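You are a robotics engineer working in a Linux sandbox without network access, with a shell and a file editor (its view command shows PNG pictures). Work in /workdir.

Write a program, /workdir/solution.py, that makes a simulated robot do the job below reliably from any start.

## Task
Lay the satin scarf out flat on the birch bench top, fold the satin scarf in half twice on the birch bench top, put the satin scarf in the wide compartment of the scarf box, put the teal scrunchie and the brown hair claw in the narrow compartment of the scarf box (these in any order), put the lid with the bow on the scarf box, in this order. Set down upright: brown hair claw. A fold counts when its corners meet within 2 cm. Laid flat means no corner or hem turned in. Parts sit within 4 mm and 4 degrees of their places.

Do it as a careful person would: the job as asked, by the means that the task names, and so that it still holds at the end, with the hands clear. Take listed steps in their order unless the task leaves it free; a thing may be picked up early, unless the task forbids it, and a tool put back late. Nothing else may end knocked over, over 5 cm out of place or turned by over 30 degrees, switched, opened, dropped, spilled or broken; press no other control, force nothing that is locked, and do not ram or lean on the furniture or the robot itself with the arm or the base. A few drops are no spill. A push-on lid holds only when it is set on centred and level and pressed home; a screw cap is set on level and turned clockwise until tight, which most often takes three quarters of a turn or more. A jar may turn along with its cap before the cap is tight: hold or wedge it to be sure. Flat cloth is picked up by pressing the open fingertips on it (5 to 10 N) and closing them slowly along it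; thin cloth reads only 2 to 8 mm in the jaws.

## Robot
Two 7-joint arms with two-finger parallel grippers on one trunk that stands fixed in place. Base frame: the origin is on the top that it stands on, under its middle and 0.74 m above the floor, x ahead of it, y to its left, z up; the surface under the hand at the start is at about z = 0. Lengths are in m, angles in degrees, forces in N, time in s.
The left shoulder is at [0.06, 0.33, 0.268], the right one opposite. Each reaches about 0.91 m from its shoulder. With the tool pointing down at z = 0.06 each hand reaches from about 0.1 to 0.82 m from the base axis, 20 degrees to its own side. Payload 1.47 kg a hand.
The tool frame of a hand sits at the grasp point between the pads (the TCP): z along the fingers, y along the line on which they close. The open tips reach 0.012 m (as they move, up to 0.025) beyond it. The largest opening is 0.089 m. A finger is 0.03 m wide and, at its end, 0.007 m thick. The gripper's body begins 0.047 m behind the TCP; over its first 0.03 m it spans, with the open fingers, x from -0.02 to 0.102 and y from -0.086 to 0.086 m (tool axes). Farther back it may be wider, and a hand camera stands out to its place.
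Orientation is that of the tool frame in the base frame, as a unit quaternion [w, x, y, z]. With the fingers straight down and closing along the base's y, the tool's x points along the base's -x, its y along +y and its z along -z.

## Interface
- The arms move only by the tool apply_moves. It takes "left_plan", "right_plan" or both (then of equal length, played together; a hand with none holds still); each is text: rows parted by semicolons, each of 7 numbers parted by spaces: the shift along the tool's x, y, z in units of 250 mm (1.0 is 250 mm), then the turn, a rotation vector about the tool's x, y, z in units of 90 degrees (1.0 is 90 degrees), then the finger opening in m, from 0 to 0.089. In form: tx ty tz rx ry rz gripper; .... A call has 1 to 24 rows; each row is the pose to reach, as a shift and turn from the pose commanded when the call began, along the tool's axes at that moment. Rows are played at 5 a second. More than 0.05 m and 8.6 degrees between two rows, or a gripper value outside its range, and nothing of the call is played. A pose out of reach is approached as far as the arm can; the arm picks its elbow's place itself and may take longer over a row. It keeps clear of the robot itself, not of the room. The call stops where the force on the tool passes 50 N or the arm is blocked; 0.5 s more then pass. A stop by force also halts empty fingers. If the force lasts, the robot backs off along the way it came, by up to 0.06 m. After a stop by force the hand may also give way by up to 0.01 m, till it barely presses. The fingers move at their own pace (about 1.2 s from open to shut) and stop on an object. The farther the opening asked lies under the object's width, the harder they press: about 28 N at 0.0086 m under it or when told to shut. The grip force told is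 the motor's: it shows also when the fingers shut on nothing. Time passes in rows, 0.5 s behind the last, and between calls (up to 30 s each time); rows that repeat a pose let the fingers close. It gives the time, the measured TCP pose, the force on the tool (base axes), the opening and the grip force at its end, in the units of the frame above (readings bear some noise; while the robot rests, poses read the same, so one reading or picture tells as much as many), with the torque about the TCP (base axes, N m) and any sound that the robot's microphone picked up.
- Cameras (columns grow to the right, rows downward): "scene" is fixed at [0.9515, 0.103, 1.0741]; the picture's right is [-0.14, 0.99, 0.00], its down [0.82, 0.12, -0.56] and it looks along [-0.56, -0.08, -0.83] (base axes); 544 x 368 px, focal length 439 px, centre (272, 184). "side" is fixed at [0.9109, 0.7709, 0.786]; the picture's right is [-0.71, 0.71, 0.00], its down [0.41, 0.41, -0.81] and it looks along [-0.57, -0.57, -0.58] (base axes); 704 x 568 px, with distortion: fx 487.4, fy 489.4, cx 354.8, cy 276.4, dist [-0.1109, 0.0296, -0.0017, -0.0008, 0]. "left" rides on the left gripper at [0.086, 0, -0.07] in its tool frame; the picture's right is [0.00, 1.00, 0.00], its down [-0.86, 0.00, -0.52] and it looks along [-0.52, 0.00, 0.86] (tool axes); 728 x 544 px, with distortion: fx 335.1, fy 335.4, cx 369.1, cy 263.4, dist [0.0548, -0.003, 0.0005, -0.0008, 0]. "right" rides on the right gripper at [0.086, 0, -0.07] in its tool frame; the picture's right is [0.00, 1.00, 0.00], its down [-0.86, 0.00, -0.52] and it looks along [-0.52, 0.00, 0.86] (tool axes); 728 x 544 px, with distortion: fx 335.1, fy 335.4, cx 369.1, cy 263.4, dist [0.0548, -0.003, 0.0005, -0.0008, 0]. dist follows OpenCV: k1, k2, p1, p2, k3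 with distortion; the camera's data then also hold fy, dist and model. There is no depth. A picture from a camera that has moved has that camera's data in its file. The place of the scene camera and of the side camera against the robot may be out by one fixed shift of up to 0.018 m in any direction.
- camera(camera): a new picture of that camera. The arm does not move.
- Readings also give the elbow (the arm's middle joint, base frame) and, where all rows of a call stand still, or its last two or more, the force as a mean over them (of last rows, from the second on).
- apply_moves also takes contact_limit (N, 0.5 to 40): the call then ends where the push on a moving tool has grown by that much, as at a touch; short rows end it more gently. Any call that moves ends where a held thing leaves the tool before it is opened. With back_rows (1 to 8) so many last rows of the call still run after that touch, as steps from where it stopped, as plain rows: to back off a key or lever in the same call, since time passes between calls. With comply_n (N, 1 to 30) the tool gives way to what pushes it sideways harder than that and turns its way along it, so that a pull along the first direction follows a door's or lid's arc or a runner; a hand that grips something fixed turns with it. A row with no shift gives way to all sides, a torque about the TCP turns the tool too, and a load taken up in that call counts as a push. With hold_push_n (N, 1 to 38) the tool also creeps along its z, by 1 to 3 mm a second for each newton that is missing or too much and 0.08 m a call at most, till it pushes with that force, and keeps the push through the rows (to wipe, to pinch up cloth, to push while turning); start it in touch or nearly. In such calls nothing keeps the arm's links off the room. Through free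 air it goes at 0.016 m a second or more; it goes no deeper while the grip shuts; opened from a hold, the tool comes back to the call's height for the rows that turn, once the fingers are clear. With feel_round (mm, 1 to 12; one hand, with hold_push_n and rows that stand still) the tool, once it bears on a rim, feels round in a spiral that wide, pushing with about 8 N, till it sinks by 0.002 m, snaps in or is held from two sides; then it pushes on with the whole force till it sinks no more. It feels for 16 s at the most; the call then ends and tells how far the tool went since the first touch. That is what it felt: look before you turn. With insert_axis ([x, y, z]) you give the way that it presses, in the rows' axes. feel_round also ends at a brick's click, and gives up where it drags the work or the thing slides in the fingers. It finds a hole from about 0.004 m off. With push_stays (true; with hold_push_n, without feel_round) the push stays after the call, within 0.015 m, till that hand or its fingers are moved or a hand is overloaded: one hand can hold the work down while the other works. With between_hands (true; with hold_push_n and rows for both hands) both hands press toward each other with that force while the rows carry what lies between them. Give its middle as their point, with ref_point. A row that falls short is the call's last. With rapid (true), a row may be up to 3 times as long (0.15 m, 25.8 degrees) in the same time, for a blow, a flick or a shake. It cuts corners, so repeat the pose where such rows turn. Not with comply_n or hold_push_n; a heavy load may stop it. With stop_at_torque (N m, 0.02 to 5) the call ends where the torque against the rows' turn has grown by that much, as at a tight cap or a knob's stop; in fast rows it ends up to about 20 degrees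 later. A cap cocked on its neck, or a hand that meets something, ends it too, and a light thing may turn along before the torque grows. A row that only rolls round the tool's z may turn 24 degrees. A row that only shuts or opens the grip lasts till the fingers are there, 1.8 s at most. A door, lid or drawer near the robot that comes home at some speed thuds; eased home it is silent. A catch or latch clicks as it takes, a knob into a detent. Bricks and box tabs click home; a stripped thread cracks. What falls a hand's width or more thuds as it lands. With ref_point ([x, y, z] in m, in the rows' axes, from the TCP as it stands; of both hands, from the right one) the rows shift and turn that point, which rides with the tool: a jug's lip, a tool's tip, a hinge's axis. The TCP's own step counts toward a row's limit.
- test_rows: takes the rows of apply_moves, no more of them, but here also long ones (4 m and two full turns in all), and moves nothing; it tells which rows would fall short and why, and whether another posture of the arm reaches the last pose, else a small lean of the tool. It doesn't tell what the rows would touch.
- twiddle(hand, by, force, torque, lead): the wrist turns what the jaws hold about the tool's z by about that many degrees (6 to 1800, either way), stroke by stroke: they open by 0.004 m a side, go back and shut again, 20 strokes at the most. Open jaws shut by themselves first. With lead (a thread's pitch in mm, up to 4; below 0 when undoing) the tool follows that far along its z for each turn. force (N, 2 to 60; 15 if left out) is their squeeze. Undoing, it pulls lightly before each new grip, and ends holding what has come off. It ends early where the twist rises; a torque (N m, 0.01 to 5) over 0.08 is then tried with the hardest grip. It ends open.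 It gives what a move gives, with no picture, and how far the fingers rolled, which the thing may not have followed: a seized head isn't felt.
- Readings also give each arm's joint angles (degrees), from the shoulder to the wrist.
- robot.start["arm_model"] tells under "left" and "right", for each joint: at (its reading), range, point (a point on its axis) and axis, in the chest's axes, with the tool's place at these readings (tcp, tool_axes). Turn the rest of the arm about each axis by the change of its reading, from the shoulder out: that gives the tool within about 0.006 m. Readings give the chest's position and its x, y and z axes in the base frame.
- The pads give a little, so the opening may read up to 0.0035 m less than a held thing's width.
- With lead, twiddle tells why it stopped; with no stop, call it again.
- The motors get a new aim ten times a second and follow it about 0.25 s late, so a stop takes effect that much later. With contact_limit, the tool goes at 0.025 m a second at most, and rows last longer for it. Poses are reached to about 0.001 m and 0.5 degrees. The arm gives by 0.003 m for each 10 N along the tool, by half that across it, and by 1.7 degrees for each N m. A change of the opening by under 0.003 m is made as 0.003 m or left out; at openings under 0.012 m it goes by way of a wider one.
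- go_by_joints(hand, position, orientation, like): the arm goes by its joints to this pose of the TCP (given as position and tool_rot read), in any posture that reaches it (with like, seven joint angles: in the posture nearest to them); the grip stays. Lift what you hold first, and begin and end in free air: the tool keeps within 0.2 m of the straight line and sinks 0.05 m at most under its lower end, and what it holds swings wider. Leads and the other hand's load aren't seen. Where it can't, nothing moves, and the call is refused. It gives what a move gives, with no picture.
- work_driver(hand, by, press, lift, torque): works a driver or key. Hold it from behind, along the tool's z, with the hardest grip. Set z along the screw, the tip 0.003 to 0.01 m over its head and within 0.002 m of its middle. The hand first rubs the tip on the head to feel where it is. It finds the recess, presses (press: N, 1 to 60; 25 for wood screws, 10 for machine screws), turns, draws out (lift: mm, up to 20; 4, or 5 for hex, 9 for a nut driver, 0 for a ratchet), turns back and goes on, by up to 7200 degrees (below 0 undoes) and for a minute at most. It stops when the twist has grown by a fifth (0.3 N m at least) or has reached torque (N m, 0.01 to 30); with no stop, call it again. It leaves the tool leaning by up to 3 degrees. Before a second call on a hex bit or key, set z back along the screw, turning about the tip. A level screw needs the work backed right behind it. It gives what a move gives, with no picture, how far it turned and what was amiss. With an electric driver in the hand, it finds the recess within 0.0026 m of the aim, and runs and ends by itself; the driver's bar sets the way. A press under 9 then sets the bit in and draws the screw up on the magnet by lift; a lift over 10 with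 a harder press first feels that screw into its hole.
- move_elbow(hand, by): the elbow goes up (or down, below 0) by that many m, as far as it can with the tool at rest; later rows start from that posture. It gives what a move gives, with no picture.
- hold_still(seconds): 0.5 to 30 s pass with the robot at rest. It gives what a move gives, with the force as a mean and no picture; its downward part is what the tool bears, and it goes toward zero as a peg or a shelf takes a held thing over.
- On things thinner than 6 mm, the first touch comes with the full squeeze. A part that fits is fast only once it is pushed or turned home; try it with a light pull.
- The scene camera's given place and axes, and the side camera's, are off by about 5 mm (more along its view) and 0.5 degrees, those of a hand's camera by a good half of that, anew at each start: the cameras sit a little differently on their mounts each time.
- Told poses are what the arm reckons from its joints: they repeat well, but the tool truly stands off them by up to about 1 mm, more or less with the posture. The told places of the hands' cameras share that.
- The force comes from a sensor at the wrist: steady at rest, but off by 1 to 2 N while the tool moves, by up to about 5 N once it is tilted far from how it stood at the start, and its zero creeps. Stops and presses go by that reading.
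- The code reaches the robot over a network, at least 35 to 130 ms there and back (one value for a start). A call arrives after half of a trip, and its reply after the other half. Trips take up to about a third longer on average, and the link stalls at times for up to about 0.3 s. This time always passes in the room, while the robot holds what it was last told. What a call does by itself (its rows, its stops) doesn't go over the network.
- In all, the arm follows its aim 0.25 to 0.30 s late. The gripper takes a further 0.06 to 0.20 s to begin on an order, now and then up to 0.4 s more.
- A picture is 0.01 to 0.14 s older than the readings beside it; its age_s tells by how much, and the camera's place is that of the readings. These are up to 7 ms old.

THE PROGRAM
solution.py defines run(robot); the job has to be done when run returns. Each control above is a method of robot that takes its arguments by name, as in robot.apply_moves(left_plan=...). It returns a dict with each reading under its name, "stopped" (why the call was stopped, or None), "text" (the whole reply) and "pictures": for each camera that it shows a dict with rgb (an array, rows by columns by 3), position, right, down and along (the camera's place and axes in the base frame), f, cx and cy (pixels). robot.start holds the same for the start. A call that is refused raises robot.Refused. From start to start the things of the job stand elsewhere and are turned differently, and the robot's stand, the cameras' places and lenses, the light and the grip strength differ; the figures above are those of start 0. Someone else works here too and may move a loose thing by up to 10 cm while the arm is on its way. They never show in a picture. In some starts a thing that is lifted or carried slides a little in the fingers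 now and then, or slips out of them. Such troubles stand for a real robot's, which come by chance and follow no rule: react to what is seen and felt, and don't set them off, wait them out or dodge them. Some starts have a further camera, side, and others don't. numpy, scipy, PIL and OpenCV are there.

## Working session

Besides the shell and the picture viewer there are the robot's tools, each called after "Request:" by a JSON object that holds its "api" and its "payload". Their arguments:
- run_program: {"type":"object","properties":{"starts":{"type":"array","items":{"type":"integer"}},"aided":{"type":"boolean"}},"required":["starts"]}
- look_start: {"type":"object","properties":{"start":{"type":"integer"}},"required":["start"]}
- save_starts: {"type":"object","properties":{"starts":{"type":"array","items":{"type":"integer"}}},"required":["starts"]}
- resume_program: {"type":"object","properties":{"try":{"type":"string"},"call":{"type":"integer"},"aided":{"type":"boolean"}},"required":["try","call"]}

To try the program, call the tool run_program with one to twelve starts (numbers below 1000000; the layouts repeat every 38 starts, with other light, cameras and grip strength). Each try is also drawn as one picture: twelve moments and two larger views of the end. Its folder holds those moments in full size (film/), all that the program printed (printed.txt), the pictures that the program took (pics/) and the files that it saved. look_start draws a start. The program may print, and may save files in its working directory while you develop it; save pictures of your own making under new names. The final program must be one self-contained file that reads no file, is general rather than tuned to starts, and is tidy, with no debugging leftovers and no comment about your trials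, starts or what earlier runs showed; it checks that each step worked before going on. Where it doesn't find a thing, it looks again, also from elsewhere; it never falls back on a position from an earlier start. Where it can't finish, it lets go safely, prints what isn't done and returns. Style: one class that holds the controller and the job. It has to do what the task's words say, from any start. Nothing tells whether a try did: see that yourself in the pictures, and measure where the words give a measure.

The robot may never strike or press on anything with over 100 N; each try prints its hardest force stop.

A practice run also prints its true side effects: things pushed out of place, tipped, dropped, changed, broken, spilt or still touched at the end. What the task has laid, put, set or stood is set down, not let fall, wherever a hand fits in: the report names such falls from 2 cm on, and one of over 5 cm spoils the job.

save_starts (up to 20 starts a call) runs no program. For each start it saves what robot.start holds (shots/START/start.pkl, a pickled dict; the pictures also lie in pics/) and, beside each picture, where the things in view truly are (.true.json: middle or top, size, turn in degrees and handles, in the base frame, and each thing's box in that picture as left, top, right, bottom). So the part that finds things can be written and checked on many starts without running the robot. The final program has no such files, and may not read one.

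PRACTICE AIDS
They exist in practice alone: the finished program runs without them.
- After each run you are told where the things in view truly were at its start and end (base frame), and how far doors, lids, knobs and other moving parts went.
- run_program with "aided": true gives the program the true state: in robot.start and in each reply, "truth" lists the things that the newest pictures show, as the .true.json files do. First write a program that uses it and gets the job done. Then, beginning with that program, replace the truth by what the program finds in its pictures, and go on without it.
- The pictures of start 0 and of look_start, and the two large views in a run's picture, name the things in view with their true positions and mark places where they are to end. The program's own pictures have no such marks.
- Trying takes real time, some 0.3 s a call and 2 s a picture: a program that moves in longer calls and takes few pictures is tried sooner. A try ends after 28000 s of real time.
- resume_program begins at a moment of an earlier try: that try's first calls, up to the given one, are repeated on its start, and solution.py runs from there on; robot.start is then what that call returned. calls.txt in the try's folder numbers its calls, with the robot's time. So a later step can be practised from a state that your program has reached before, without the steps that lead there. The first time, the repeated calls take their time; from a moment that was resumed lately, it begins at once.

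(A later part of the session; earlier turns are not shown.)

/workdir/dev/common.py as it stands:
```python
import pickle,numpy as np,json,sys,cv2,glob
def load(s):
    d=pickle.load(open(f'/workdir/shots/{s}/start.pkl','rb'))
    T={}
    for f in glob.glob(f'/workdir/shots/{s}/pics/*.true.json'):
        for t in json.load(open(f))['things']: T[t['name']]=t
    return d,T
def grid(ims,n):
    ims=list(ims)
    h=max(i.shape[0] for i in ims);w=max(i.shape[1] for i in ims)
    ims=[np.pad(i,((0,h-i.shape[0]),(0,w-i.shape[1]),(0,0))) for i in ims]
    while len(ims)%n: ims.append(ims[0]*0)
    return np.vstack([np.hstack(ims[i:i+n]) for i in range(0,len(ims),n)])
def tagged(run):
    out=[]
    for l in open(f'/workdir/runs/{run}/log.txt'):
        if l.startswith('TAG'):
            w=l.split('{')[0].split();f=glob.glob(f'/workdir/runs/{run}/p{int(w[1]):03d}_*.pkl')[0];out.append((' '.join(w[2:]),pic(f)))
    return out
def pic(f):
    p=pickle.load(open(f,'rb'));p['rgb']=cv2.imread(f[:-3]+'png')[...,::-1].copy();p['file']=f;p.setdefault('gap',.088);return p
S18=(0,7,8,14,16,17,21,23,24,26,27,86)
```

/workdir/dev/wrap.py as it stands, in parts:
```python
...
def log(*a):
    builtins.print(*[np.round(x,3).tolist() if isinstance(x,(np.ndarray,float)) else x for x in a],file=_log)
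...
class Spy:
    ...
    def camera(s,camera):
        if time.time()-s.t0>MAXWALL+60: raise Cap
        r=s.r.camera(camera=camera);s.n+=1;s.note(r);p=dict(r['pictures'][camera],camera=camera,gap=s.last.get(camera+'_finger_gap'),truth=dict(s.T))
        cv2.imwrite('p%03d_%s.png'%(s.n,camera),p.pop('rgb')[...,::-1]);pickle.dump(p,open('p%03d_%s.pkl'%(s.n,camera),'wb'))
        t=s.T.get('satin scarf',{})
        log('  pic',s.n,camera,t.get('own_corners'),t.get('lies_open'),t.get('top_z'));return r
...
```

```bash
cd /workdir/dev; for d in ../runs/032*; do echo "== ${d:17}"; grep -E '^(STEP|flat|SHAKE|NOTE|FOLD|HELD|SNAP held|XFER|ERR|CRASH|   !)' $d/log.txt | grep -v -E 'as far as the arm can: row 1( /|$)|STEP survey None' | sed -E 's/ dz 0//; s/^(FOLD.*) \[.*\]\[.*/\1/; s/^(XFER.*) \[.*\]\[.*/\1/; s/flat\? //; s/ hand out of reach, approached as far as the arm can//; s/STEP //; s/\(1 is at the shoulder\)//; s/^ +//; s/NOTE //; s/SNAP //; s/ERR //' | cut -c1-95 | tr '\n' ';'; echo; done
```

```text
== 760
! 29 stopped in row 2 (right hand): the held thing left the tool; the commanded pose is now the;! 30 stopped in row 3 (right hand): the force on the tool changed by as much as was asked; the ;make_room None t=46;0.29;! 52 stopped in row 7 (left hand): the force on the tool changed by as much as was asked; the c;0.68;! 71 stopped in row 4 (right hand): the force on the tool changed by as much as was asked; the ;0.98;FOLD 1 t=136 #83 88 14.2;HELD 2.1 2.1;fold1 True 9 [171 353 170 355] 0.99 [18 19 2 -4][-176 -175 176 176];FOLD 2 t=170 #108 0 11.0;! 115 stopped in row 4 (right hand): the force on the tool changed by as much as was asked; the;HELD 2.9 3.6;fold2 True 18 [173 174 179 174] 1.0 [-1 7 5 5][74 82 85 86];XFER #137 t=211;HELD 4.4;held True 2.5 [-9 0 5 4][-8 -2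 5 6];box True 22 [174 174 167 178] 1.02 [-4 -1 5 0][-10 0 2 7];box_scarf None t=257;put_in_narrow None t=290;put_in_narrow None t=325;! 226 stopped in row 2 (right hand): the force on the tool changed by as much as was asked; the;put_lid_on None t=364;
== 764
! 28 stopped in row 5 (right hand): the held thing left the tool; the commanded pose is now the;make_room the lid did not come along t=37;make_room None t=58;0.41;! 52 stopped in row 4 (right hand): the force on the tool changed by as much as was asked; the ;! 59 stopped in row 3 (right hand): the force on the tool changed by as much as was asked; the ;0.91;0.98;FOLD 1 t=136 #85 89 10.5;HELD 2.0 2.0;fold1 True 8 [351 169 352 171] 0.98 [10 11 6 6][-174 -179 173 171];FOLD 2 t=172 #110 0 9.6;! 117 stopped in row 4 (right hand): the force on the tool changed by as much as was asked; the;! 120 stops so far: 1, the hardest at 50 N / stopped in row 9 (right hand): the force on the to;! 121 stops so far: 1, the hardest at 50 N;! 122 stops so far: 1, the hardest at 50 N;HELD 3.6 2.8;! 123 stops so far: 1, the hardest at 50 N;! 126 stops so far: 1, the hardest at 50 N;! 129 stops so far: 1, the hardest at 50 N;! 130 stops so far: 1, the hardest at 50 N;! 131 stops so far: 1, the hardest at 50 N;! 132 stops so far: 1, the hardest at 50 N;! 133 stops so far: 1, the hardest at 50 N;! 134 stops so far: 1, the hardest at 50 N;! 135 stops so far: 1, the hardest at 50 N;fold2 True 15 [173 170 180 173] 0.98 [-10 -5 -6 -1][81 83 84 84];! 137 stops so far: 1, the hardest at 50 N;XFER #138 t=212;! 139 stops so far: 1, the hardest at 50 N;! 141 stops so far: 1, the hardest at 50 N;! 142 stops so far: 1, the hardest at 50 N;! 143 stops so far: 1, the hardest at 50 N;! 144 stops so far: 1, the hardest at 50 N;! 145 stops so far: 1, the hardest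 at 50 N;! 146 stops so far: 1, the hardest at 50 N;! 147 stops so far: 1, the hardest at 50 N;HELD 2.8;! 148 stops so far: 1, the hardest at 50 N;! 149 stops so far: 1, the hardest at 50 N;! 151 stops so far: 1, the hardest at 50 N;! 152 stops so far: 1, the hardest at 50 N;! 153 stops so far: 1, the hardest at 50 N;! 154 stops so far: 1, the hardest at 50 N;! 155 stops so far: 1, the hardest at 50 N;held True 2.5 [-7 1 1 5][-4 -3 4 4];! 157 stops so far: 1, the hardest at 50 N;! 158 stops so far: 1, the hardest at 50 N;! 159 stops so far: 1, the hardest at 50 N;! 160 stops so far: 1, the hardest at 50 N;! 161 stops so far: 1, the hardest at 50 N;! 163 stops so far: 1, the hardest at 50 N;! 164 stops so far: 1, the hardest at 50 N;box True 22 [175 165 179 169] 0.98 [-6 -2 4 4][-1 0 -3 3];! 167 stops so far: 1, the hardest at 50 N;box_scarf None t=278;! 169 stops so far: 1, the hardest at 50 N;! 171 stops so far: 1, the hardest at 50 N;! 174 stops so far: 1, the hardest at 50 N;! 177 stops so far: 1, the hardest at 50 N;! 178 stops so far: 1, the hardest at 50 N;! 179 stops so far: 1, the hardest at 50 N;! 180 stops so far: 1, the hardest at 50 N;! 181 stops so far: 1, the hardest at 50 N;! 182 stops so far: 1, the hardest at 50 N;! 183 stops so far: 1, the hardest at 50 N;! 184 stops so far: 1, the hardest at 50 N;! 185 stops so far: 1, the hardest at 50 N;! 188 stops so far: 1, the hardest at 50 N;! 190 stops so far: 1, the hardest at 50 N;put_in_narrow None t=311;! 192 stops so far: 1, the hardest at 50 N;! 194 stops so far: 1, the hardest at 50 N;! 196 stops so far: 1, the hardest at 50 N;! 198 stops so far: 1, the hardest at 50 N;! 199 stops so far: 1, the hardest at 50 N;! 200 stops so far: 1, the hardest at 50 N;! 201 stops so far: 1, the hardest at 50 N;! 202 stops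 so far: 1, the hardest at 50 N;! 203 stops so far: 1, the hardest at 50 N;! 204 stops so far: 1, the hardest at 50 N;! 205 stops so far: 1, the hardest at 50 N;! 206 stops so far: 1, the hardest at 50 N;! 208 stops so far: 1, the hardest at 50 N;! 210 stops so far: 1, the hardest at 50 N;! 212 stops so far: 1, the hardest at 50 N;put_in_narrow None t=346;! 214 stops so far: 1, the hardest at 50 N;! 216 stops so far: 1, the hardest at 50 N;! 219 stops so far: 1, the hardest at 50 N;! 221 stops so far: 1, the hardest at 50 N;! 223 stops so far: 1, the hardest at 50 N;! 224 stops so far: 1, the hardest at 50 N;! 225 stops so far: 1, the hardest at 50 N;! 226 stops so far: 1, the hardest at 50 N / stopped in row 5 (right hand): the held thing left;put_lid_on the lid did not come along t=362;! 227 stops so far: 1, the hardest at 50 N;! 228 stops so far: 1, the hardest at 50 N;! 229 stops so far: 1, the hardest at 50 N;! 232 stops so far: 1, the hardest at 50 N;! 234 stops so far: 1, the hardest at 50 N;! 236 stops so far: 1, the hardest at 50 N;! 238 stops so far: 1, the hardest at 50 N;! 239 stops so far: 1, the hardest at 50 N;! 240 stops so far: 1, the hardest at 50 N;! 241 stops so far: 1, the hardest at 50 N / stopped in row 12 (right hand): the held thing lef;put_lid_on the lid did not come along t=383;! 242 stops so far: 1, the hardest at 50 N;! 243 stops so far: 1, the hardest at 50 N;! 244 stops so far: 1, the hardest at 50 N;! 246 stops so far: 1, the hardest at 50 N;! 248 stops so far: 1, the hardest at 50 N;! 250 stops so far: 1, the hardest at 50 N;! 252 stops so far: 1, the hardest at 50 N;! 254 stops so far: 1, the hardest at 50 N;! 255 stops so far: 1, the hardest at 50 N;! 256 stops so far: 1, the hardest at 50 N;! 257 stops so far: 1, the hardest at 50 N;!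 259 stops so far: 1, the hardest at 50 N;! 260 stops so far: 1, the hardest at 50 N;! 261 stops so far: 1, the hardest at 50 N;! 262 stops so far: 1, the hardest at 50 N;! 263 stops so far: 1, the hardest at 50 N;! 264 stops so far: 1, the hardest at 50 N;! 265 stops so far: 1, the hardest at 50 N;put_lid_on None t=417;! 267 stops so far: 1, the hardest at 50 N;
== 767
! 30 stopped in row 5 (right hand): the force on the tool changed by as much as was asked; the ;make_room None t=46;0.4;! 49 stopped in row 3 (left hand): the force on the tool changed by as much as was asked; the c;! 50 stopped in row 3 (left hand): the force on the tool changed by as much as was asked; the c;0.84;0.39;0.61;SHAKE;0.42;! 114 stopped in row 7 (left hand): the held thing left the tool; the commanded pose is now the;0.39;! 139 stopped in row 3 (right hand): the force on the tool changed by as much as was asked; the;! 140 stopped in row 3 (right hand): the force on the tool changed by as much as was asked; the;0.69;! 163 stopped in row 4 (right hand): the force on the tool changed by as much as was asked; the;0.82;0.99;FOLD 1 t=359 #194 85 18.9;HELD 2.0 2.0;fold1 True 8 [349 163 362 169] 0.98 [12 14 8 8][-169 -170 181 183];FOLD 2 t=392 #219 -3 10.1;jam ['right'];HELD 4.4 8.3;fold2 False 351 [347 172 357 168] 1.96 [-351 -354 -7 -3][84 82 100 95];fold1 True 6 [347 172 357 168] 0.98 [-351 -354 -7 -3][84 82 100 95];FOLD 2 t=421 #239 -1 11.1;HELD 3.6 3.2;fold2 True 12 [171 172 177 175] 0.99 [-6 5 2 5][88 84 90 86];XFER #264 t=456;HELD 2.0;cap;
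== 768
! 32 stopped in row 4 (left hand): the force on the tool changed by as much as was asked; the c;make_room None t=54;0.26;! 48 stopped in row 6 (left hand): the held thing left the tool; the commanded pose is now the ;0.35;! 66 stopped in row 6 (left hand): the force on the tool changed by as much as was asked; the c;0.49;! 87 stopped in row 4 (right hand): the force on the tool changed by as much as was asked; the ;0.84;! 104 stopped in row 7 (right hand): the force on the tool changed by as much as was asked; the;! 105 stopped in row 3 (left hand): the force on the tool changed by as much as was asked; the ;0.98;FOLD 1 t=210 #111 74 14.3;HELD 1.9 1.9;fold1 True 15 [345 166 356 166] 0.97 [16 19 15 16][-171 -171 175 175];FOLD 2 t=246 #136 -15 10.4;HELD 2.9 2.6;fold2 True 20 [174 177 173 170] 0.98 [2 14 19 16][80 84 81 84];XFER #161 t=283;HELD 2.6;held True 2.6 [-14 4 6 4][4 0 -4 0];box True 23 [177 168 181 177] 1.01 [-16 4 6 6][3 3 -2 -3];box_scarf None t=352;! 204 stopped in row 4 (right hand): the force on the tool changed by as much as was asked; the;put_in_narrow None t=386;put_in_narrow None t=420;! 250 stopped in row 2 (left hand): the force on the tool changed by as much as was asked; the ;put_lid_on None t=451;
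== 771
make_room the lid did not come along t=36;make_room None t=60;0.31;! 54 stopped in row 11 (right hand): the force on the tool changed by as much as was asked; the;! 55 stopped in row 3 (right hand): the force on the tool changed by as much as was asked; the ;0.84;0.98;FOLD 1 t=142 #83 92 11.6;HELD 2.1 2.1;fold1 True 7 [167 347 167 358] 0.97 [9 6 14 13][-169 -169 178 178];FOLD 2 t=175 #109 1 11.2;! 115 stopped in row 4 (right hand): the force on the tool changed by as much as was asked; the;! 118 stops so far: 1, the hardest at 57 N / stopped in row 4 (right hand): the force on the to;! 119 stops so far: 1, the hardest at 57 N;! 120 stops so far: 1, the hardest at 57 N;HELD 5.1 2.5;! 121 stops so far: 1, the hardest at 57 N;! 124 stops so far: 1, the hardest at 57 N;! 127 stops so far: 1, the hardest at 57 N;! 128 stops so far: 1, the hardest at 57 N;! 129 stops so far: 1, the hardest at 57 N;! 130 stops so far: 1, the hardest at 57 N;! 131 stops so far: 1, the hardest at 57 N;! 132 stops so far: 1, the hardest at 57 N;! 134 stops so far: 1, the hardest at 57 N;fold2 True 9 [177 179 177 169] 1.02 [-16 -7 -9 -11][68 69 65 61];! 136 stops so far: 1, the hardest at 57 N;XFER #137 t=218;! 138 stops so far: 1, the hardest at 57 N;! 140 stops so far: 1, the hardest at 57 N;! 141 stops so far: 1, the hardest at 57 N;! 142 stops so far: 1, the hardest at 57 N;! 143 stops so far: 1, the hardest at 57 N;! 144 stops so far: 1, the hardest at 57 N;! 145 stops so far: 1, the hardest at 57 N;jam ['right'];! 146 stops so far: 1, the hardest at 57 N;! 147 stops so far: 1, the hardest at 57 N;HELD 3.6;! 148 stops so far: 1, the hardest at 57 N;! 149 stops so far: 1, the hardest at 57 N;! 151 stops so far: 1, the hardest at 57 N;! 152 stops so far: 1, the hardest at 57 N;! 153 stops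 so far: 1, the hardest at 57 N;! 154 stops so far: 1, the hardest at 57 N;! 155 stops so far: 1, the hardest at 57 N;held True 2.9 [-4 4 1 -1][4 2 -2 -4];! 157 stops so far: 1, the hardest at 57 N;! 158 stops so far: 1, the hardest at 57 N;! 159 stops so far: 1, the hardest at 57 N;! 160 stops so far: 1, the hardest at 57 N;! 161 stops so far: 1, the hardest at 57 N;! 163 stops so far: 1, the hardest at 57 N;box True 8 [177 176 167 182] 1.05 [-4 3 1 -1][4 3 -3 -4];! 166 stops so far: 1, the hardest at 57 N;box_scarf None t=284;! 168 stops so far: 1, the hardest at 57 N;! 170 stops so far: 1, the hardest at 57 N;! 172 stops so far: 1, the hardest at 57 N;! 174 stops so far: 1, the hardest at 57 N;! 175 stops so far: 1, the hardest at 57 N;! 176 stops so far: 1, the hardest at 57 N;! 177 stops so far: 1, the hardest at 57 N;! 178 stops so far: 1, the hardest at 57 N;! 179 stops so far: 1, the hardest at 57 N;! 180 stops so far: 1, the hardest at 57 N;! 181 stops so far: 1, the hardest at 57 N;! 182 stops so far: 1, the hardest at 57 N;! 184 stops so far: 1, the hardest at 57 N;! 187 stops so far: 1, the hardest at 57 N;! 189 stops so far: 1, the hardest at 57 N;! 191 stops so far: 1, the hardest at 57 N;put_in_narrow None t=320;! 193 stops so far: 1, the hardest at 57 N;! 195 stops so far: 1, the hardest at 57 N;! 197 stops so far: 1, the hardest at 57 N;! 200 stops so far: 1, the hardest at 57 N;! 201 stops so far: 1, the hardest at 57 N;! 202 stops so far: 1, the hardest at 57 N;! 203 stops so far: 1, the hardest at 57 N;! 204 stops so far: 1, the hardest at 57 N;! 205 stops so far: 1, the hardest at 57 N;! 206 stops so far: 1, the hardest at 57 N;! 207 stops so far: 1, the hardest at 57 N;! 208 stops so far: 1, the hardest at 57 N;! 210 stops so far: 1, the hardest at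 57 N;! 212 stops so far: 1, the hardest at 57 N;put_in_narrow None t=356;! 214 stops so far: 1, the hardest at 57 N;! 217 stops so far: 1, the hardest at 57 N;! 219 stops so far: 1, the hardest at 57 N;! 220 stops so far: 1, the hardest at 57 N;! 221 stops so far: 1, the hardest at 57 N;! 222 stops so far: 1, the hardest at 57 N;! 223 stops so far: 1, the hardest at 57 N;! 224 stops so far: 1, the hardest at 57 N;! 225 stops so far: 1, the hardest at 57 N;! 226 stops so far: 1, the hardest at 57 N;! 227 stops so far: 1, the hardest at 57 N;! 229 stops so far: 1, the hardest at 57 N;! 232 stops so far: 1, the hardest at 57 N;! 234 stops so far: 1, the hardest at 57 N;! 235 stops so far: 1, the hardest at 57 N;! 236 stops so far: 1, the hardest at 57 N;! 237 stops so far: 1, the hardest at 57 N;! 239 stops so far: 1, the hardest at 57 N;! 240 stops so far: 1, the hardest at 57 N;! 241 stops so far: 1, the hardest at 57 N;! 242 stops so far: 1, the hardest at 57 N / stopped in row 2 (left hand): the force on the too;! 243 stops so far: 1, the hardest at 57 N;! 244 stops so far: 1, the hardest at 57 N;! 245 stops so far: 1, the hardest at 57 N;put_lid_on None t=404;! 247 stops so far: 1, the hardest at 57 N;
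== 773
make_room None t=43;0.3;! 45 stopped in row 9 (left hand): the force on the tool changed by as much as was asked; the c;! 46 stopped in row 3 (left hand): the force on the tool changed by as much as was asked; the c;0.83;! 62 stopped in row 6 (left hand): the held thing left the tool; the commanded pose is now the ;0.37;! 86 stopped in row 15 (right hand): the force on the tool changed by as much as was asked; the;! 87 stopped in row 3 (right hand): the force on the tool changed by as much as was asked; the ;0.36;SHAKE;0.5;0.69;1.0;FOLD 1 t=262 #144 -93 9.6;HELD 2.0 2.0;fold1 True 9 [359 172 349 168] 0.99 [8 10 7 12][-179 -175 169 170];FOLD 2 t=294 #172 -3 8.9;HELD 2.4 4.4;fold2 True 20 [172 178 174 171] 1.0 [-12 3 -6 -6][-80 -89 -92 -91];XFER #199 t=327;HELD 2.4;held True 2.4 [-15 8 3 3][5 0 -3 -2];box True 24 [159 176 175 179] 1.0 [-15 4 4 6][0 -2 -2 3];box_scarf None t=387;put_in_narrow None t=419;put_in_narrow None t=455;! 280 stopped in row 5 (right hand): the force on the tool changed by as much as was asked; the;! 298 stopped in row 2 (left hand): the force on the tool changed by as much as was asked; the ;put_lid_on None t=502;
== 777
< truncated lines 15-17 >
...tops so far: 2, the hardest at 59 N;! 187 stops so far: 2, the hardest at 59 N;! 188 stops so far: 2, the hardest at 59 N;! 189 stops so far: 2, the hardest at 59 N;! 190 stops so far: 2, the hardest at 59 N;SHAKE;! 191 stops so far: 2, the hardest at 59 N;0.41;! 193 stops so far: 2, the hardest at 59 N;! 194 stops so far: 2, the hardest at 59 N;! 195 stops so far: 2, the hardest at 59 N;! 196 stops so far: 2, the hardest at 59 N;! 197 stops so far: 2, the hardest at 59 N;! 198 stops so far: 2, the hardest at 59 N;! 199 stops so far: 2, the hardest at 59 N;! 200 stops so far: 2, the hardest at 59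 N;! 201 stops so far: 2, the hardest at 59 N;! 202 stops so far: 2, the hardest at 59 N;! 203 stops so far: 2, the hardest at 59 N;! 204 stops so far: 2, the hardest at 59 N;! 205 stops so far: 2, the hardest at 59 N;! 206 stops so far: 2, the hardest at 59 N;! 207 stops so far: 2, the hardest at 59 N / stopped in row 3 (right hand): the force on the to;! 208 stops so far: 2, the hardest at 59 N / stopped in row 2 (left hand): the force on the too;! 209 stops so far: 2, the hardest at 59 N;! 210 stops so far: 2, the hardest at 59 N;! 211 stops so far: 2, the hardest at 59 N;! 212 stops so far: 2, the hardest at 59 N;! 213 stops so far: 2, the hardest at 59 N;0.51;! 215 stops so far: 2, the hardest at 59 N;! 216 stops so far: 2, the hardest at 59 N;! 217 stops so far: 2, the hardest at 59 N;! 218 stops so far: 2, the hardest at 59 N;! 219 stops so far: 2, the hardest at 59 N;! 220 stops so far: 2, the hardest at 59 N;! 221 stops so far: 2, the hardest at 59 N;! 222 stops so far: 2, the hardest at 59 N;! 223 stops so far: 2, the hardest at 59 N;! 224 stops so far: 2, the hardest at 59 N;! 225 stops so far: 2, the hardest at 59 N;! 226 stops so far: 2, the hardest at 59 N;! 227 stops so far: 2, the hardest at 59 N;! 228 stops so far: 2, the hardest at 59 N;! 229 stops so far: 2, the hardest at 59 N;! 230 stops so far: 2, the hardest at 59 N;! 231 stops so far: 2, the hardest at 59 N;! 232 stops so far: 2, the hardest at 59 N;0.52;! 234 stops so far: 2, the hardest at 59 N;! 235 stops so far: 2, the hardest at 59 N;! 236 stops so far: 2, the hardest at 59 N;! 237 stops so far: 2, the hardest at 59 N;! 238 stops so far: 2, the hardest at 59 N;! 239 stops so far: 2, the hardest at 59 N;! 240 stops so far: 2, the hardest at 59 N;! 241 stops so far: 2, the hardest at 59 N;! 242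 stops so far: 2, the hardest at 59 N;! 243 stops so far: 2, the hardest at 59 N;! 244 stops so far: 2, the hardest at 59 N;! 245 stops so far: 2, the hardest at 59 N;! 246 stops so far: 2, the hardest at 59 N;! 247 stops so far: 2, the hardest at 59 N;! 248 stops so far: 2, the hardest at 59 N;! 249 stops so far: 2, the hardest at 59 N;! 250 stops so far: 2, the hardest at 59 N;! 251 stops so far: 2, the hardest at 59 N;! 252 stops so far: 2, the hardest at 59 N;0.54;! 254 stops so far: 2, the hardest at 59 N;! 255 stops so far: 2, the hardest at 59 N;! 256 stops so far: 2, the hardest at 59 N;! 257 stops so far: 2, the hardest at 59 N;! 258 stops so far: 2, the hardest at 59 N;! 259 stops so far: 2, the hardest at 59 N;cap;
== 784
! 31 stopped in row 5 (left hand): the force on the tool changed by as much as was asked; the c;make_room None t=56;0.37;! 47 stopped in row 7 (right hand): the force on the tool changed by as much as was asked; the ;0.95;0.98;FOLD 1 t=135 #73 -43 11.3;HELD 2.2 2.2;fold1 True 9 [169 354 174 347] 0.99 [4 1 6 9][-177 -181 170 167];FOLD 2 t=168 #98 -134 9.5;HELD 2.9 2.5;fold2 True 18 [177 170 173 169] 0.97 [1 11 12 12][86 89 90 86];XFER #125 t=208;HELD 2.9;jam ['left'];! 143 stops so far: 1, the hardest at 50 N / stopped in row 4 (right hand): the force on the to;held True 2.5 [-4 1 1 2][-4 -1 4 1];! 145 left: row 3 (row 3: the arm would meet the other arm; short by 0.018 m and 8.0 degrees) /;! 146 stops so far: 2, the hardest at 50 N;! 147 right: row 1 (row 1: the arm would meet the other arm; short by 0.056 m and 12.0 degrees);! 148 left: row 4 (row 4: the arm would meet the other arm; short by 0.03 m and 3.0 degrees) / ;! 149 left: row 1 (row 1: the arm would meet the other arm; short by 0.017 m and 0.0 degrees) /;! 150 stops so far: 2, the hardest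 at 50 N;! 151 stops so far: 3, the hardest at 54 N / stopped in row 2 (left hand): the force on the too;! 153 stops so far: 3, the hardest at 54 N;! 154 stops so far: 3, the hardest at 54 N;! 155 stops so far: 3, the hardest at 54 N;box True 13 [173 161 173 173] 0.98 [-3 3 2 -2][1 -4 2 1];! 157 stops so far: 3, the hardest at 54 N;XFER #158 t=260;! 159 stops so far: 3, the hardest at 54 N;! 161 stops so far: 3, the hardest at 54 N;! 162 right: row 2 (row 2: the arm would meet the other arm; short by 0.008 m and 0.0 degrees) ;! 163 right: row 6 (row 6: the arm would meet the other arm; short by 0.004 m and 0.0 degrees) ;! 164 stops so far: 3, the hardest at 54 N;! 165 stops so far: 3, the hardest at 54 N;! 166 stops so far: 3, the hardest at 54 N;! 167 stops so far: 3, the hardest at 54 N;! 168 stops so far: 3, the hardest at 54 N;HELD 2.5;! 169 stops so far: 3, the hardest at 54 N;! 170 stops so far: 4, the hardest at 54 N / stopped in row 2 (left hand): the force on the too;! 171 stops so far: 4, the hardest at 54 N;! 172 the right wrist leant on something, up to 25 N / stops so far: 5, the hardest at 57 N / s;! 173 stops so far: 5, the hardest at 57 N;! 174 stops so far: 5, the hardest at 57 N;! 175 stops so far: 5, the hardest at 57 N;! 176 stops so far: 5, the hardest at 57 N;held False 40.3 [-7 0 5 2][-7 -8 8 7];! 178 stops so far: 5, the hardest at 57 N;! 180 stops so far: 5, the hardest at 57 N;! 181 stops so far: 5, the hardest at 57 N;box True 21 [173 178 172 176] 1.01 [-7 0 5 2][-7 -8 8 7];! 184 stops so far: 5, the hardest at 57 N;XFER #185 t=306;! 186 stops so far: 5, the hardest at 57 N;! 187 stops so far: 5, the hardest at 57 N;! 188 stops so far: 5, the hardest at 57 N;! 189 stops so far: 5, the hardest at 57 N;! 190 stops so far: 5, the hardest at 57 N;!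 191 stops so far: 5, the hardest at 57 N;! 192 stops so far: 5, the hardest at 57 N;! 193 stops so far: 5, the hardest at 57 N;! 194 stops so far: 5, the hardest at 57 N;HELD 2.9;! 195 stops so far: 5, the hardest at 57 N;! 196 stops so far: 5, the hardest at 57 N;! 198 stops so far: 5, the hardest at 57 N;! 199 stops so far: 5, the hardest at 57 N;! 200 stops so far: 5, the hardest at 57 N;! 201 stops so far: 5, the hardest at 57 N;! 202 stops so far: 6, the hardest at 57 N / stopped in row 5 (right hand): the force on the to;held True 2.5 [-14 2 8 4][-10 -10 11 10];! 204 left: row 3 (row 3: the arm would meet the other arm; short by 0.009 m and 4.0 degrees) /;! 205 stops so far: 7, the hardest at 57 N;! 206 stops so far: 7, the hardest at 57 N;! 207 stops so far: 7, the hardest at 57 N;! 208 stops so far: 7, the hardest at 57 N;! 209 stops so far: 7, the hardest at 57 N;! 210 stops so far: 7, the hardest at 57 N;! 212 stops so far: 7, the hardest at 57 N;! 213 stops so far: 7, the hardest at 57 N;box False 29 [166 156 193 173] 1.04 [-2 7 -6 1][-13 -8 16 5];! 215 stops so far: 7, the hardest at 57 N;box_scarf the scarf does not lie folded in the wide compartment t=369;! 218 stops so far: 7, the hardest at 57 N;! 219 stops so far: 7, the hardest at 57 N;! 220 stops so far: 7, the hardest at 57 N;0.25;! 223 stops so far: 7, the hardest at 57 N;! 224 stops so far: 7, the hardest at 57 N;! 225 stops so far: 7, the hardest at 57 N;! 226 stops so far: 7, the hardest at 57 N;! 227 stops so far: 7, the hardest at 57 N;! 228 stops so far: 7, the hardest at 57 N;! 229 stops so far: 7, the hardest at 57 N;! 230 stops so far: 7, the hardest at 57 N;! 231 stops so far: 7, the hardest at 57 N;! 232 stops so far: 7, the hardest at 57 N;SHAKE;! 233 stops so far: 7, the hardest at 57 N;0.59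;! 235 stops so far: 7, the hardest at 57 N;! 237 stops so far: 7, the hardest at 57 N;! 238 stops so far: 7, the hardest at 57 N;! 239 stops so far: 7, the hardest at 57 N;! 240 stops so far: 7, the hardest at 57 N;! 241 stops so far: 7, the hardest at 57 N;! 242 stops so far: 7, the hardest at 57 N;! 243 stops so far: 7, the hardest at 57 N;! 244 stops so far: 7, the hardest at 57 N;! 245 stops so far: 7, the hardest at 57 N / stopped in row 7 (right hand): the force on the to;! 246 stops so far: 7, the hardest at 57 N / stopped in row 4 (right hand): the force on the to;! 247 stops so far: 7, the hardest at 57 N;! 248 stops so far: 7, the hardest at 57 N;! 249 stops so far: 7, the hardest at 57 N;! 250 stops so far: 7, the hardest at 57 N;! 251 stops so far: 7, the hardest at 57 N;0.8;! 253 stops so far: 7, the hardest at 57 N;! 255 stops so far: 7, the hardest at 57 N;! 256 stops so far: 7, the hardest at 57 N;! 257 stops so far: 7, the hardest at 57 N / stopped in row 4 (left hand): the force on the too;! 258 stops so far: 7, the hardest at 57 N;! 259 stops so far: 7, the hardest at 57 N;! 260 stops so far: 7, the hardest at 57 N;! 261 stops so far: 7, the hardest at 57 N;! 262 stops so far: 7, the hardest at 57 N;! 263 stops so far: 7, the hardest at 57 N;! 264 stops so far: 7, the hardest at 57 N;! 265 stops so far: 7, the hardest at 57 N;! 266 stops so far: 7, the hardest at 57 N;! 267 stops so far: 7, the hardest at 57 N;! 268 stops so far: 7, the hardest at 57 N;! 269 stops so far: 7, the hardest at 57 N;! 270 stops so far: 7, the hardest at 57 N;! 271 stops so far: 7, the hardest at 57 N;! 272 stops so far: 7, the hardest at 57 N;! 273 stops so far: 7, the hardest at 57 N;! 274 stops so far: 7, the hardest at 57 N;0.96;! 277 stops so far: 7, the hardest at 57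 N;! 278 stops so far: 7, the hardest at 57 N;! 279 stops so far: 7, the hardest at 57 N;! 280 stops so far: 7, the hardest at 57 N;! 281 stops so far: 7, the hardest at 57 N;! 282 stops so far: 7, the hardest at 57 N;! 283 stops so far: 7, the hardest at 57 N;! 284 stops so far: 7, the hardest at 57 N;! 285 stops so far: 7, the hardest at 57 N;! 286 stops so far: 7, the hardest at 57 N;! 287 stops so far: 7, the hardest at 57 N;! 288 stops so far: 7, the hardest at 57 N;! 289 stops so far: 7, the hardest at 57 N;! 290 stops so far: 7, the hardest at 57 N;! 291 stops so far: 7, the hardest at 57 N;cap;
== 787
make_room None t=43;0.4;! 44 stopped in row 2 (right hand): the held thing left the tool; the commanded pose is now the;! 52 stopped in row 7 (right hand): the force on the tool changed by as much as was asked; the ;! 53 stopped in row 3 (right hand): the force on the tool changed by as much as was asked; the ;0.61;! 63 stopped in row 4 (left hand): the force on the tool changed by as much as was asked; the c;jam ['left'];! 71 stopped in row 3 (left hand): the force on the tool changed by as much as was asked; the c;0.94;! 81 stopped in row 4 (right hand): the force on the tool changed by as much as was asked; the ;! 93 stopped in row 3 (right hand): the force on the tool changed by as much as was asked; the ;0.99;FOLD 1 t=175 #99 86 9.9;HELD 1.9 1.9;fold1 True 11 [346 170 355 172] 0.99 [14 12 30 25][-181 -182 166 167];FOLD 2 t=208 #124 -5 8.9;! 130 stopped in row 4 (left hand): the force on the tool changed by as much as was asked; the ;HELD 0.0 3.2;fold2 False 351 [350 173 354 172] 2.01 [-349 -350 1 1][76 79 87 85];fold1 True 10 [350 173 354 172] 1.0 [-349 -350 1 1][76 79 87 85];FOLD 2 t=238 #145 -3 8.9;! 151 stopped in row 4 (left hand): the force on the tool changed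 by as much as was asked; the ;HELD 3.2 3.2;fold2 True 17 [167 180 172 175] 1.01 [-2 5 7 8][83 86 91 90];XFER #172 t=274;HELD 3.8;jam ['left'];held True 2.6 [-8 1 2 4][-4 -5 4 5];box False 23 [173 173 157 193] 1.05 [-8 2 1 5][-6 -10 12 4];box_scarf the scarf does not lie folded in the wide compartment t=331;0.26;! 212 stopped in row 4 (left hand): the force on the tool changed by as much as was asked; the ;SHAKE;0.6;! 232 stopped in row 6 (right hand): the force on the tool changed by as much as was asked; the;! 233 stopped in row 3 (right hand): the force on the tool changed by as much as was asked; the;0.68;! 247 stopped in row 2 (left hand): the held thing left the tool; the commanded pose is now the;! 257 stopped in row 3 (left hand): the force on the tool changed by as much as was asked; the ;0.96;0.98;! 294 stopped in row 7 (right hand): the held thing left the tool; the commanded pose is now th;cap;
== 791
make_room None t=46;0.37;! 48 stopped in row 15 (left hand): the force on the tool changed by as much as was asked; the ;0.48;! 72 stopped in row 3 (right hand): the force on the tool changed by as much as was asked; the ;! 73 stopped in row 4 (right hand): the force on the tool changed by as much as was asked; the ;0.72;! 90 stopped in row 12 (right hand): the force on the tool changed by as much as was asked; the;0.78;! 106 stopped in row 4 (left hand): the force on the tool changed by as much as was asked; the ;0.73;0.72;! 142 stopped in row 4 (right hand): the force on the tool changed by as much as was asked; the;! 149 stopped in row 3 (left hand): the force on the tool changed by as much as was asked; the ;! 150 stopped in row 3 (left hand): the force on the tool changed by as much as was asked; the ;0.83;! 160 stopped in row 4 (right hand): the force on the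 tool changed by as much as was asked; the;! 166 stopped in row 6 (left hand): the force on the tool changed by as much as was asked; the ;! 167 stopped in row 4 (left hand): the force on the tool changed by as much as was asked; the ;0.98;FOLD 1 t=298 #173 78 12.9;HELD 2.0 2.0;fold1 True 6 [351 165 355 170] 0.98 [4 6 4 9][-170 -172 181 177];FOLD 2 t=330 #198 -12 8.8;! 204 stopped in row 4 (left hand): the force on the tool changed by as much as was asked; the ;HELD 4.0 2.8;fold2 True 20 [170 180 175 175] 1.01 [-7 1 3 7][99 97 103 98];XFER #225 t=365;HELD 3.6;held True 2.4 [-8 0 1 7][1 -4 4 -1];box True 33 [178 173 174 183] 1.07 [-16 -9 11 14][6 2 -4 -4];box_scarf None t=428;put_in_narrow None t=465;put_in_narrow None t=501;! 318 stopped in row 2 (right hand): the force on the tool changed by as much as was asked; the;put_lid_on None t=536;
== 794
! 29 stopped in row 5 (left hand): the force on the tool changed by as much as was asked; the c;make_room None t=50;0.24;! 45 stopped in row 15 (left hand): the force on the tool changed by as much as was asked; the ;0.96;0.41;0.38;SHAKE;0.28;! 113 stopped in row 2 (right hand): the force on the tool changed by as much as was asked; the;! 114 stopped in row 3 (left hand): the force on the tool changed by as much as was asked; the ;0.32;0.58;! 145 stopped in row 3 (left hand): the force on the tool changed by as much as was asked; the ;! 146 stopped in row 3 (right hand): the force on the tool changed by as much as was asked; the;0.81;0.76;0.42;! 195 stopped in row 6 (left hand): the force on the tool changed by as much as was asked; the ;0.68;! 212 stopped in row 4 (right hand): the force on the tool changed by as much as was asked; the;0.67;0.45;box_scarf the scarf does not lie flat t=454;0.45;cap;
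```

```bash
cd /workdir/dev; cat > s2.sh <<'E'
for d in ../runs/$1; do echo "== ${d:17}"; sed -E 's/stops so far: [0-9]+, the hardest at [0-9]+ N( \/ )?//' $d/log.txt | grep -E '^(STEP|flat|SHAKE|NOTE|FOLD|HELD|SNAP held|XFER|ERR|CRASH|   !)' | grep -v -E 'arm can: row 1( /|$)|survey None|! [0-9]+ *$|changed by as much' | sed -E 's/ dz 0//; s/ \[[-0-9 ]*\]\[.*//; s/flat\? //; s/ hand out of reach, approached as far as the arm can: row [0-9]+ \(row [0-9]+//; s/STEP |NOTE |SNAP |ERR |\(1 is at the shoulder\)|stopped in row|; the commanded.*//g; s/^ +//' | cut -c1-60 | tr '\n' ';'; echo; done
E
for s in 777 781; do bash s2.sh 032_start$s; done; python3 - <<'E'
from common import *
import re
rows=[]
for s in (777,781,794):
    d='/workdir/runs/032_start%d/'%s;L=open(d+'log.txt').read().split('\n');ims=[]
    for l in L:
        m=re.match(r'  pic (\d+) (\w+)',l)
        if m: last=m
        if l.startswith('flat?') or l.startswith('ERR'):
            im=cv2.resize(cv2.imread(d+'p%03d_%s.png'%(int(last[1]),last[2])),(216,160),interpolation=cv2.INTER_AREA);cv2.putText(im,'%d #%s'%(s,last[1]),(2,14),0,.5,(0,0,255),1);ims.append(im)
    rows+=(ims+[ims[0]*0]*14)[:14]
cv2.imwrite('m.png',grid(rows,7))
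E
```

```text
== 777
make_room None t=51;0.34;0.72;0.4;0.4;jam ['left'];SHAKE;0.31;0.36;0.4;0.83;0.98;FOLD 1 t=337 #179 -43 12.5;jam ['right'];HELD 2.1 2.1;fold1 True 13 [175 354 171 353] 0.99;FOLD 2 t=371 #205 -135 7.5;jam ['left'];HELD 2.7 34.0;fold2 False 354 [168 355 176 353] 1.99;fold1 True 15 [168 355 176 353] 0.99;FOLD 2 t=410 #227 -127 21.5;jam ['right', 'left'];HELD 2.3 3.2;cap;
== 781
make_room None t=53;0.31;0.58;0.92;0.97;FOLD 1 t=158 #87 -47 8.8;HELD 2.0 2.0;fold1 True 7 [169 359 169 347] 0.98;FOLD 2 t=185 #111 -136 7.2;HELD 2.9 3.5;fold2 True 11 [175 173 172 178] 1.0;XFER #141 t=223;jam ['right'];HELD 2.4;! 159  5 (left hand): the force on the tool passed its limit;held True 2.4;! 161 left: the arm would meet the other arm; short by 0.011;box False 53 [172 176 172 126] 0.91;box_scarf the scarf does not lie folded in the wide compartm;0.23;SHAKE;0.41;0.51;0.52;0.54;cap;
```

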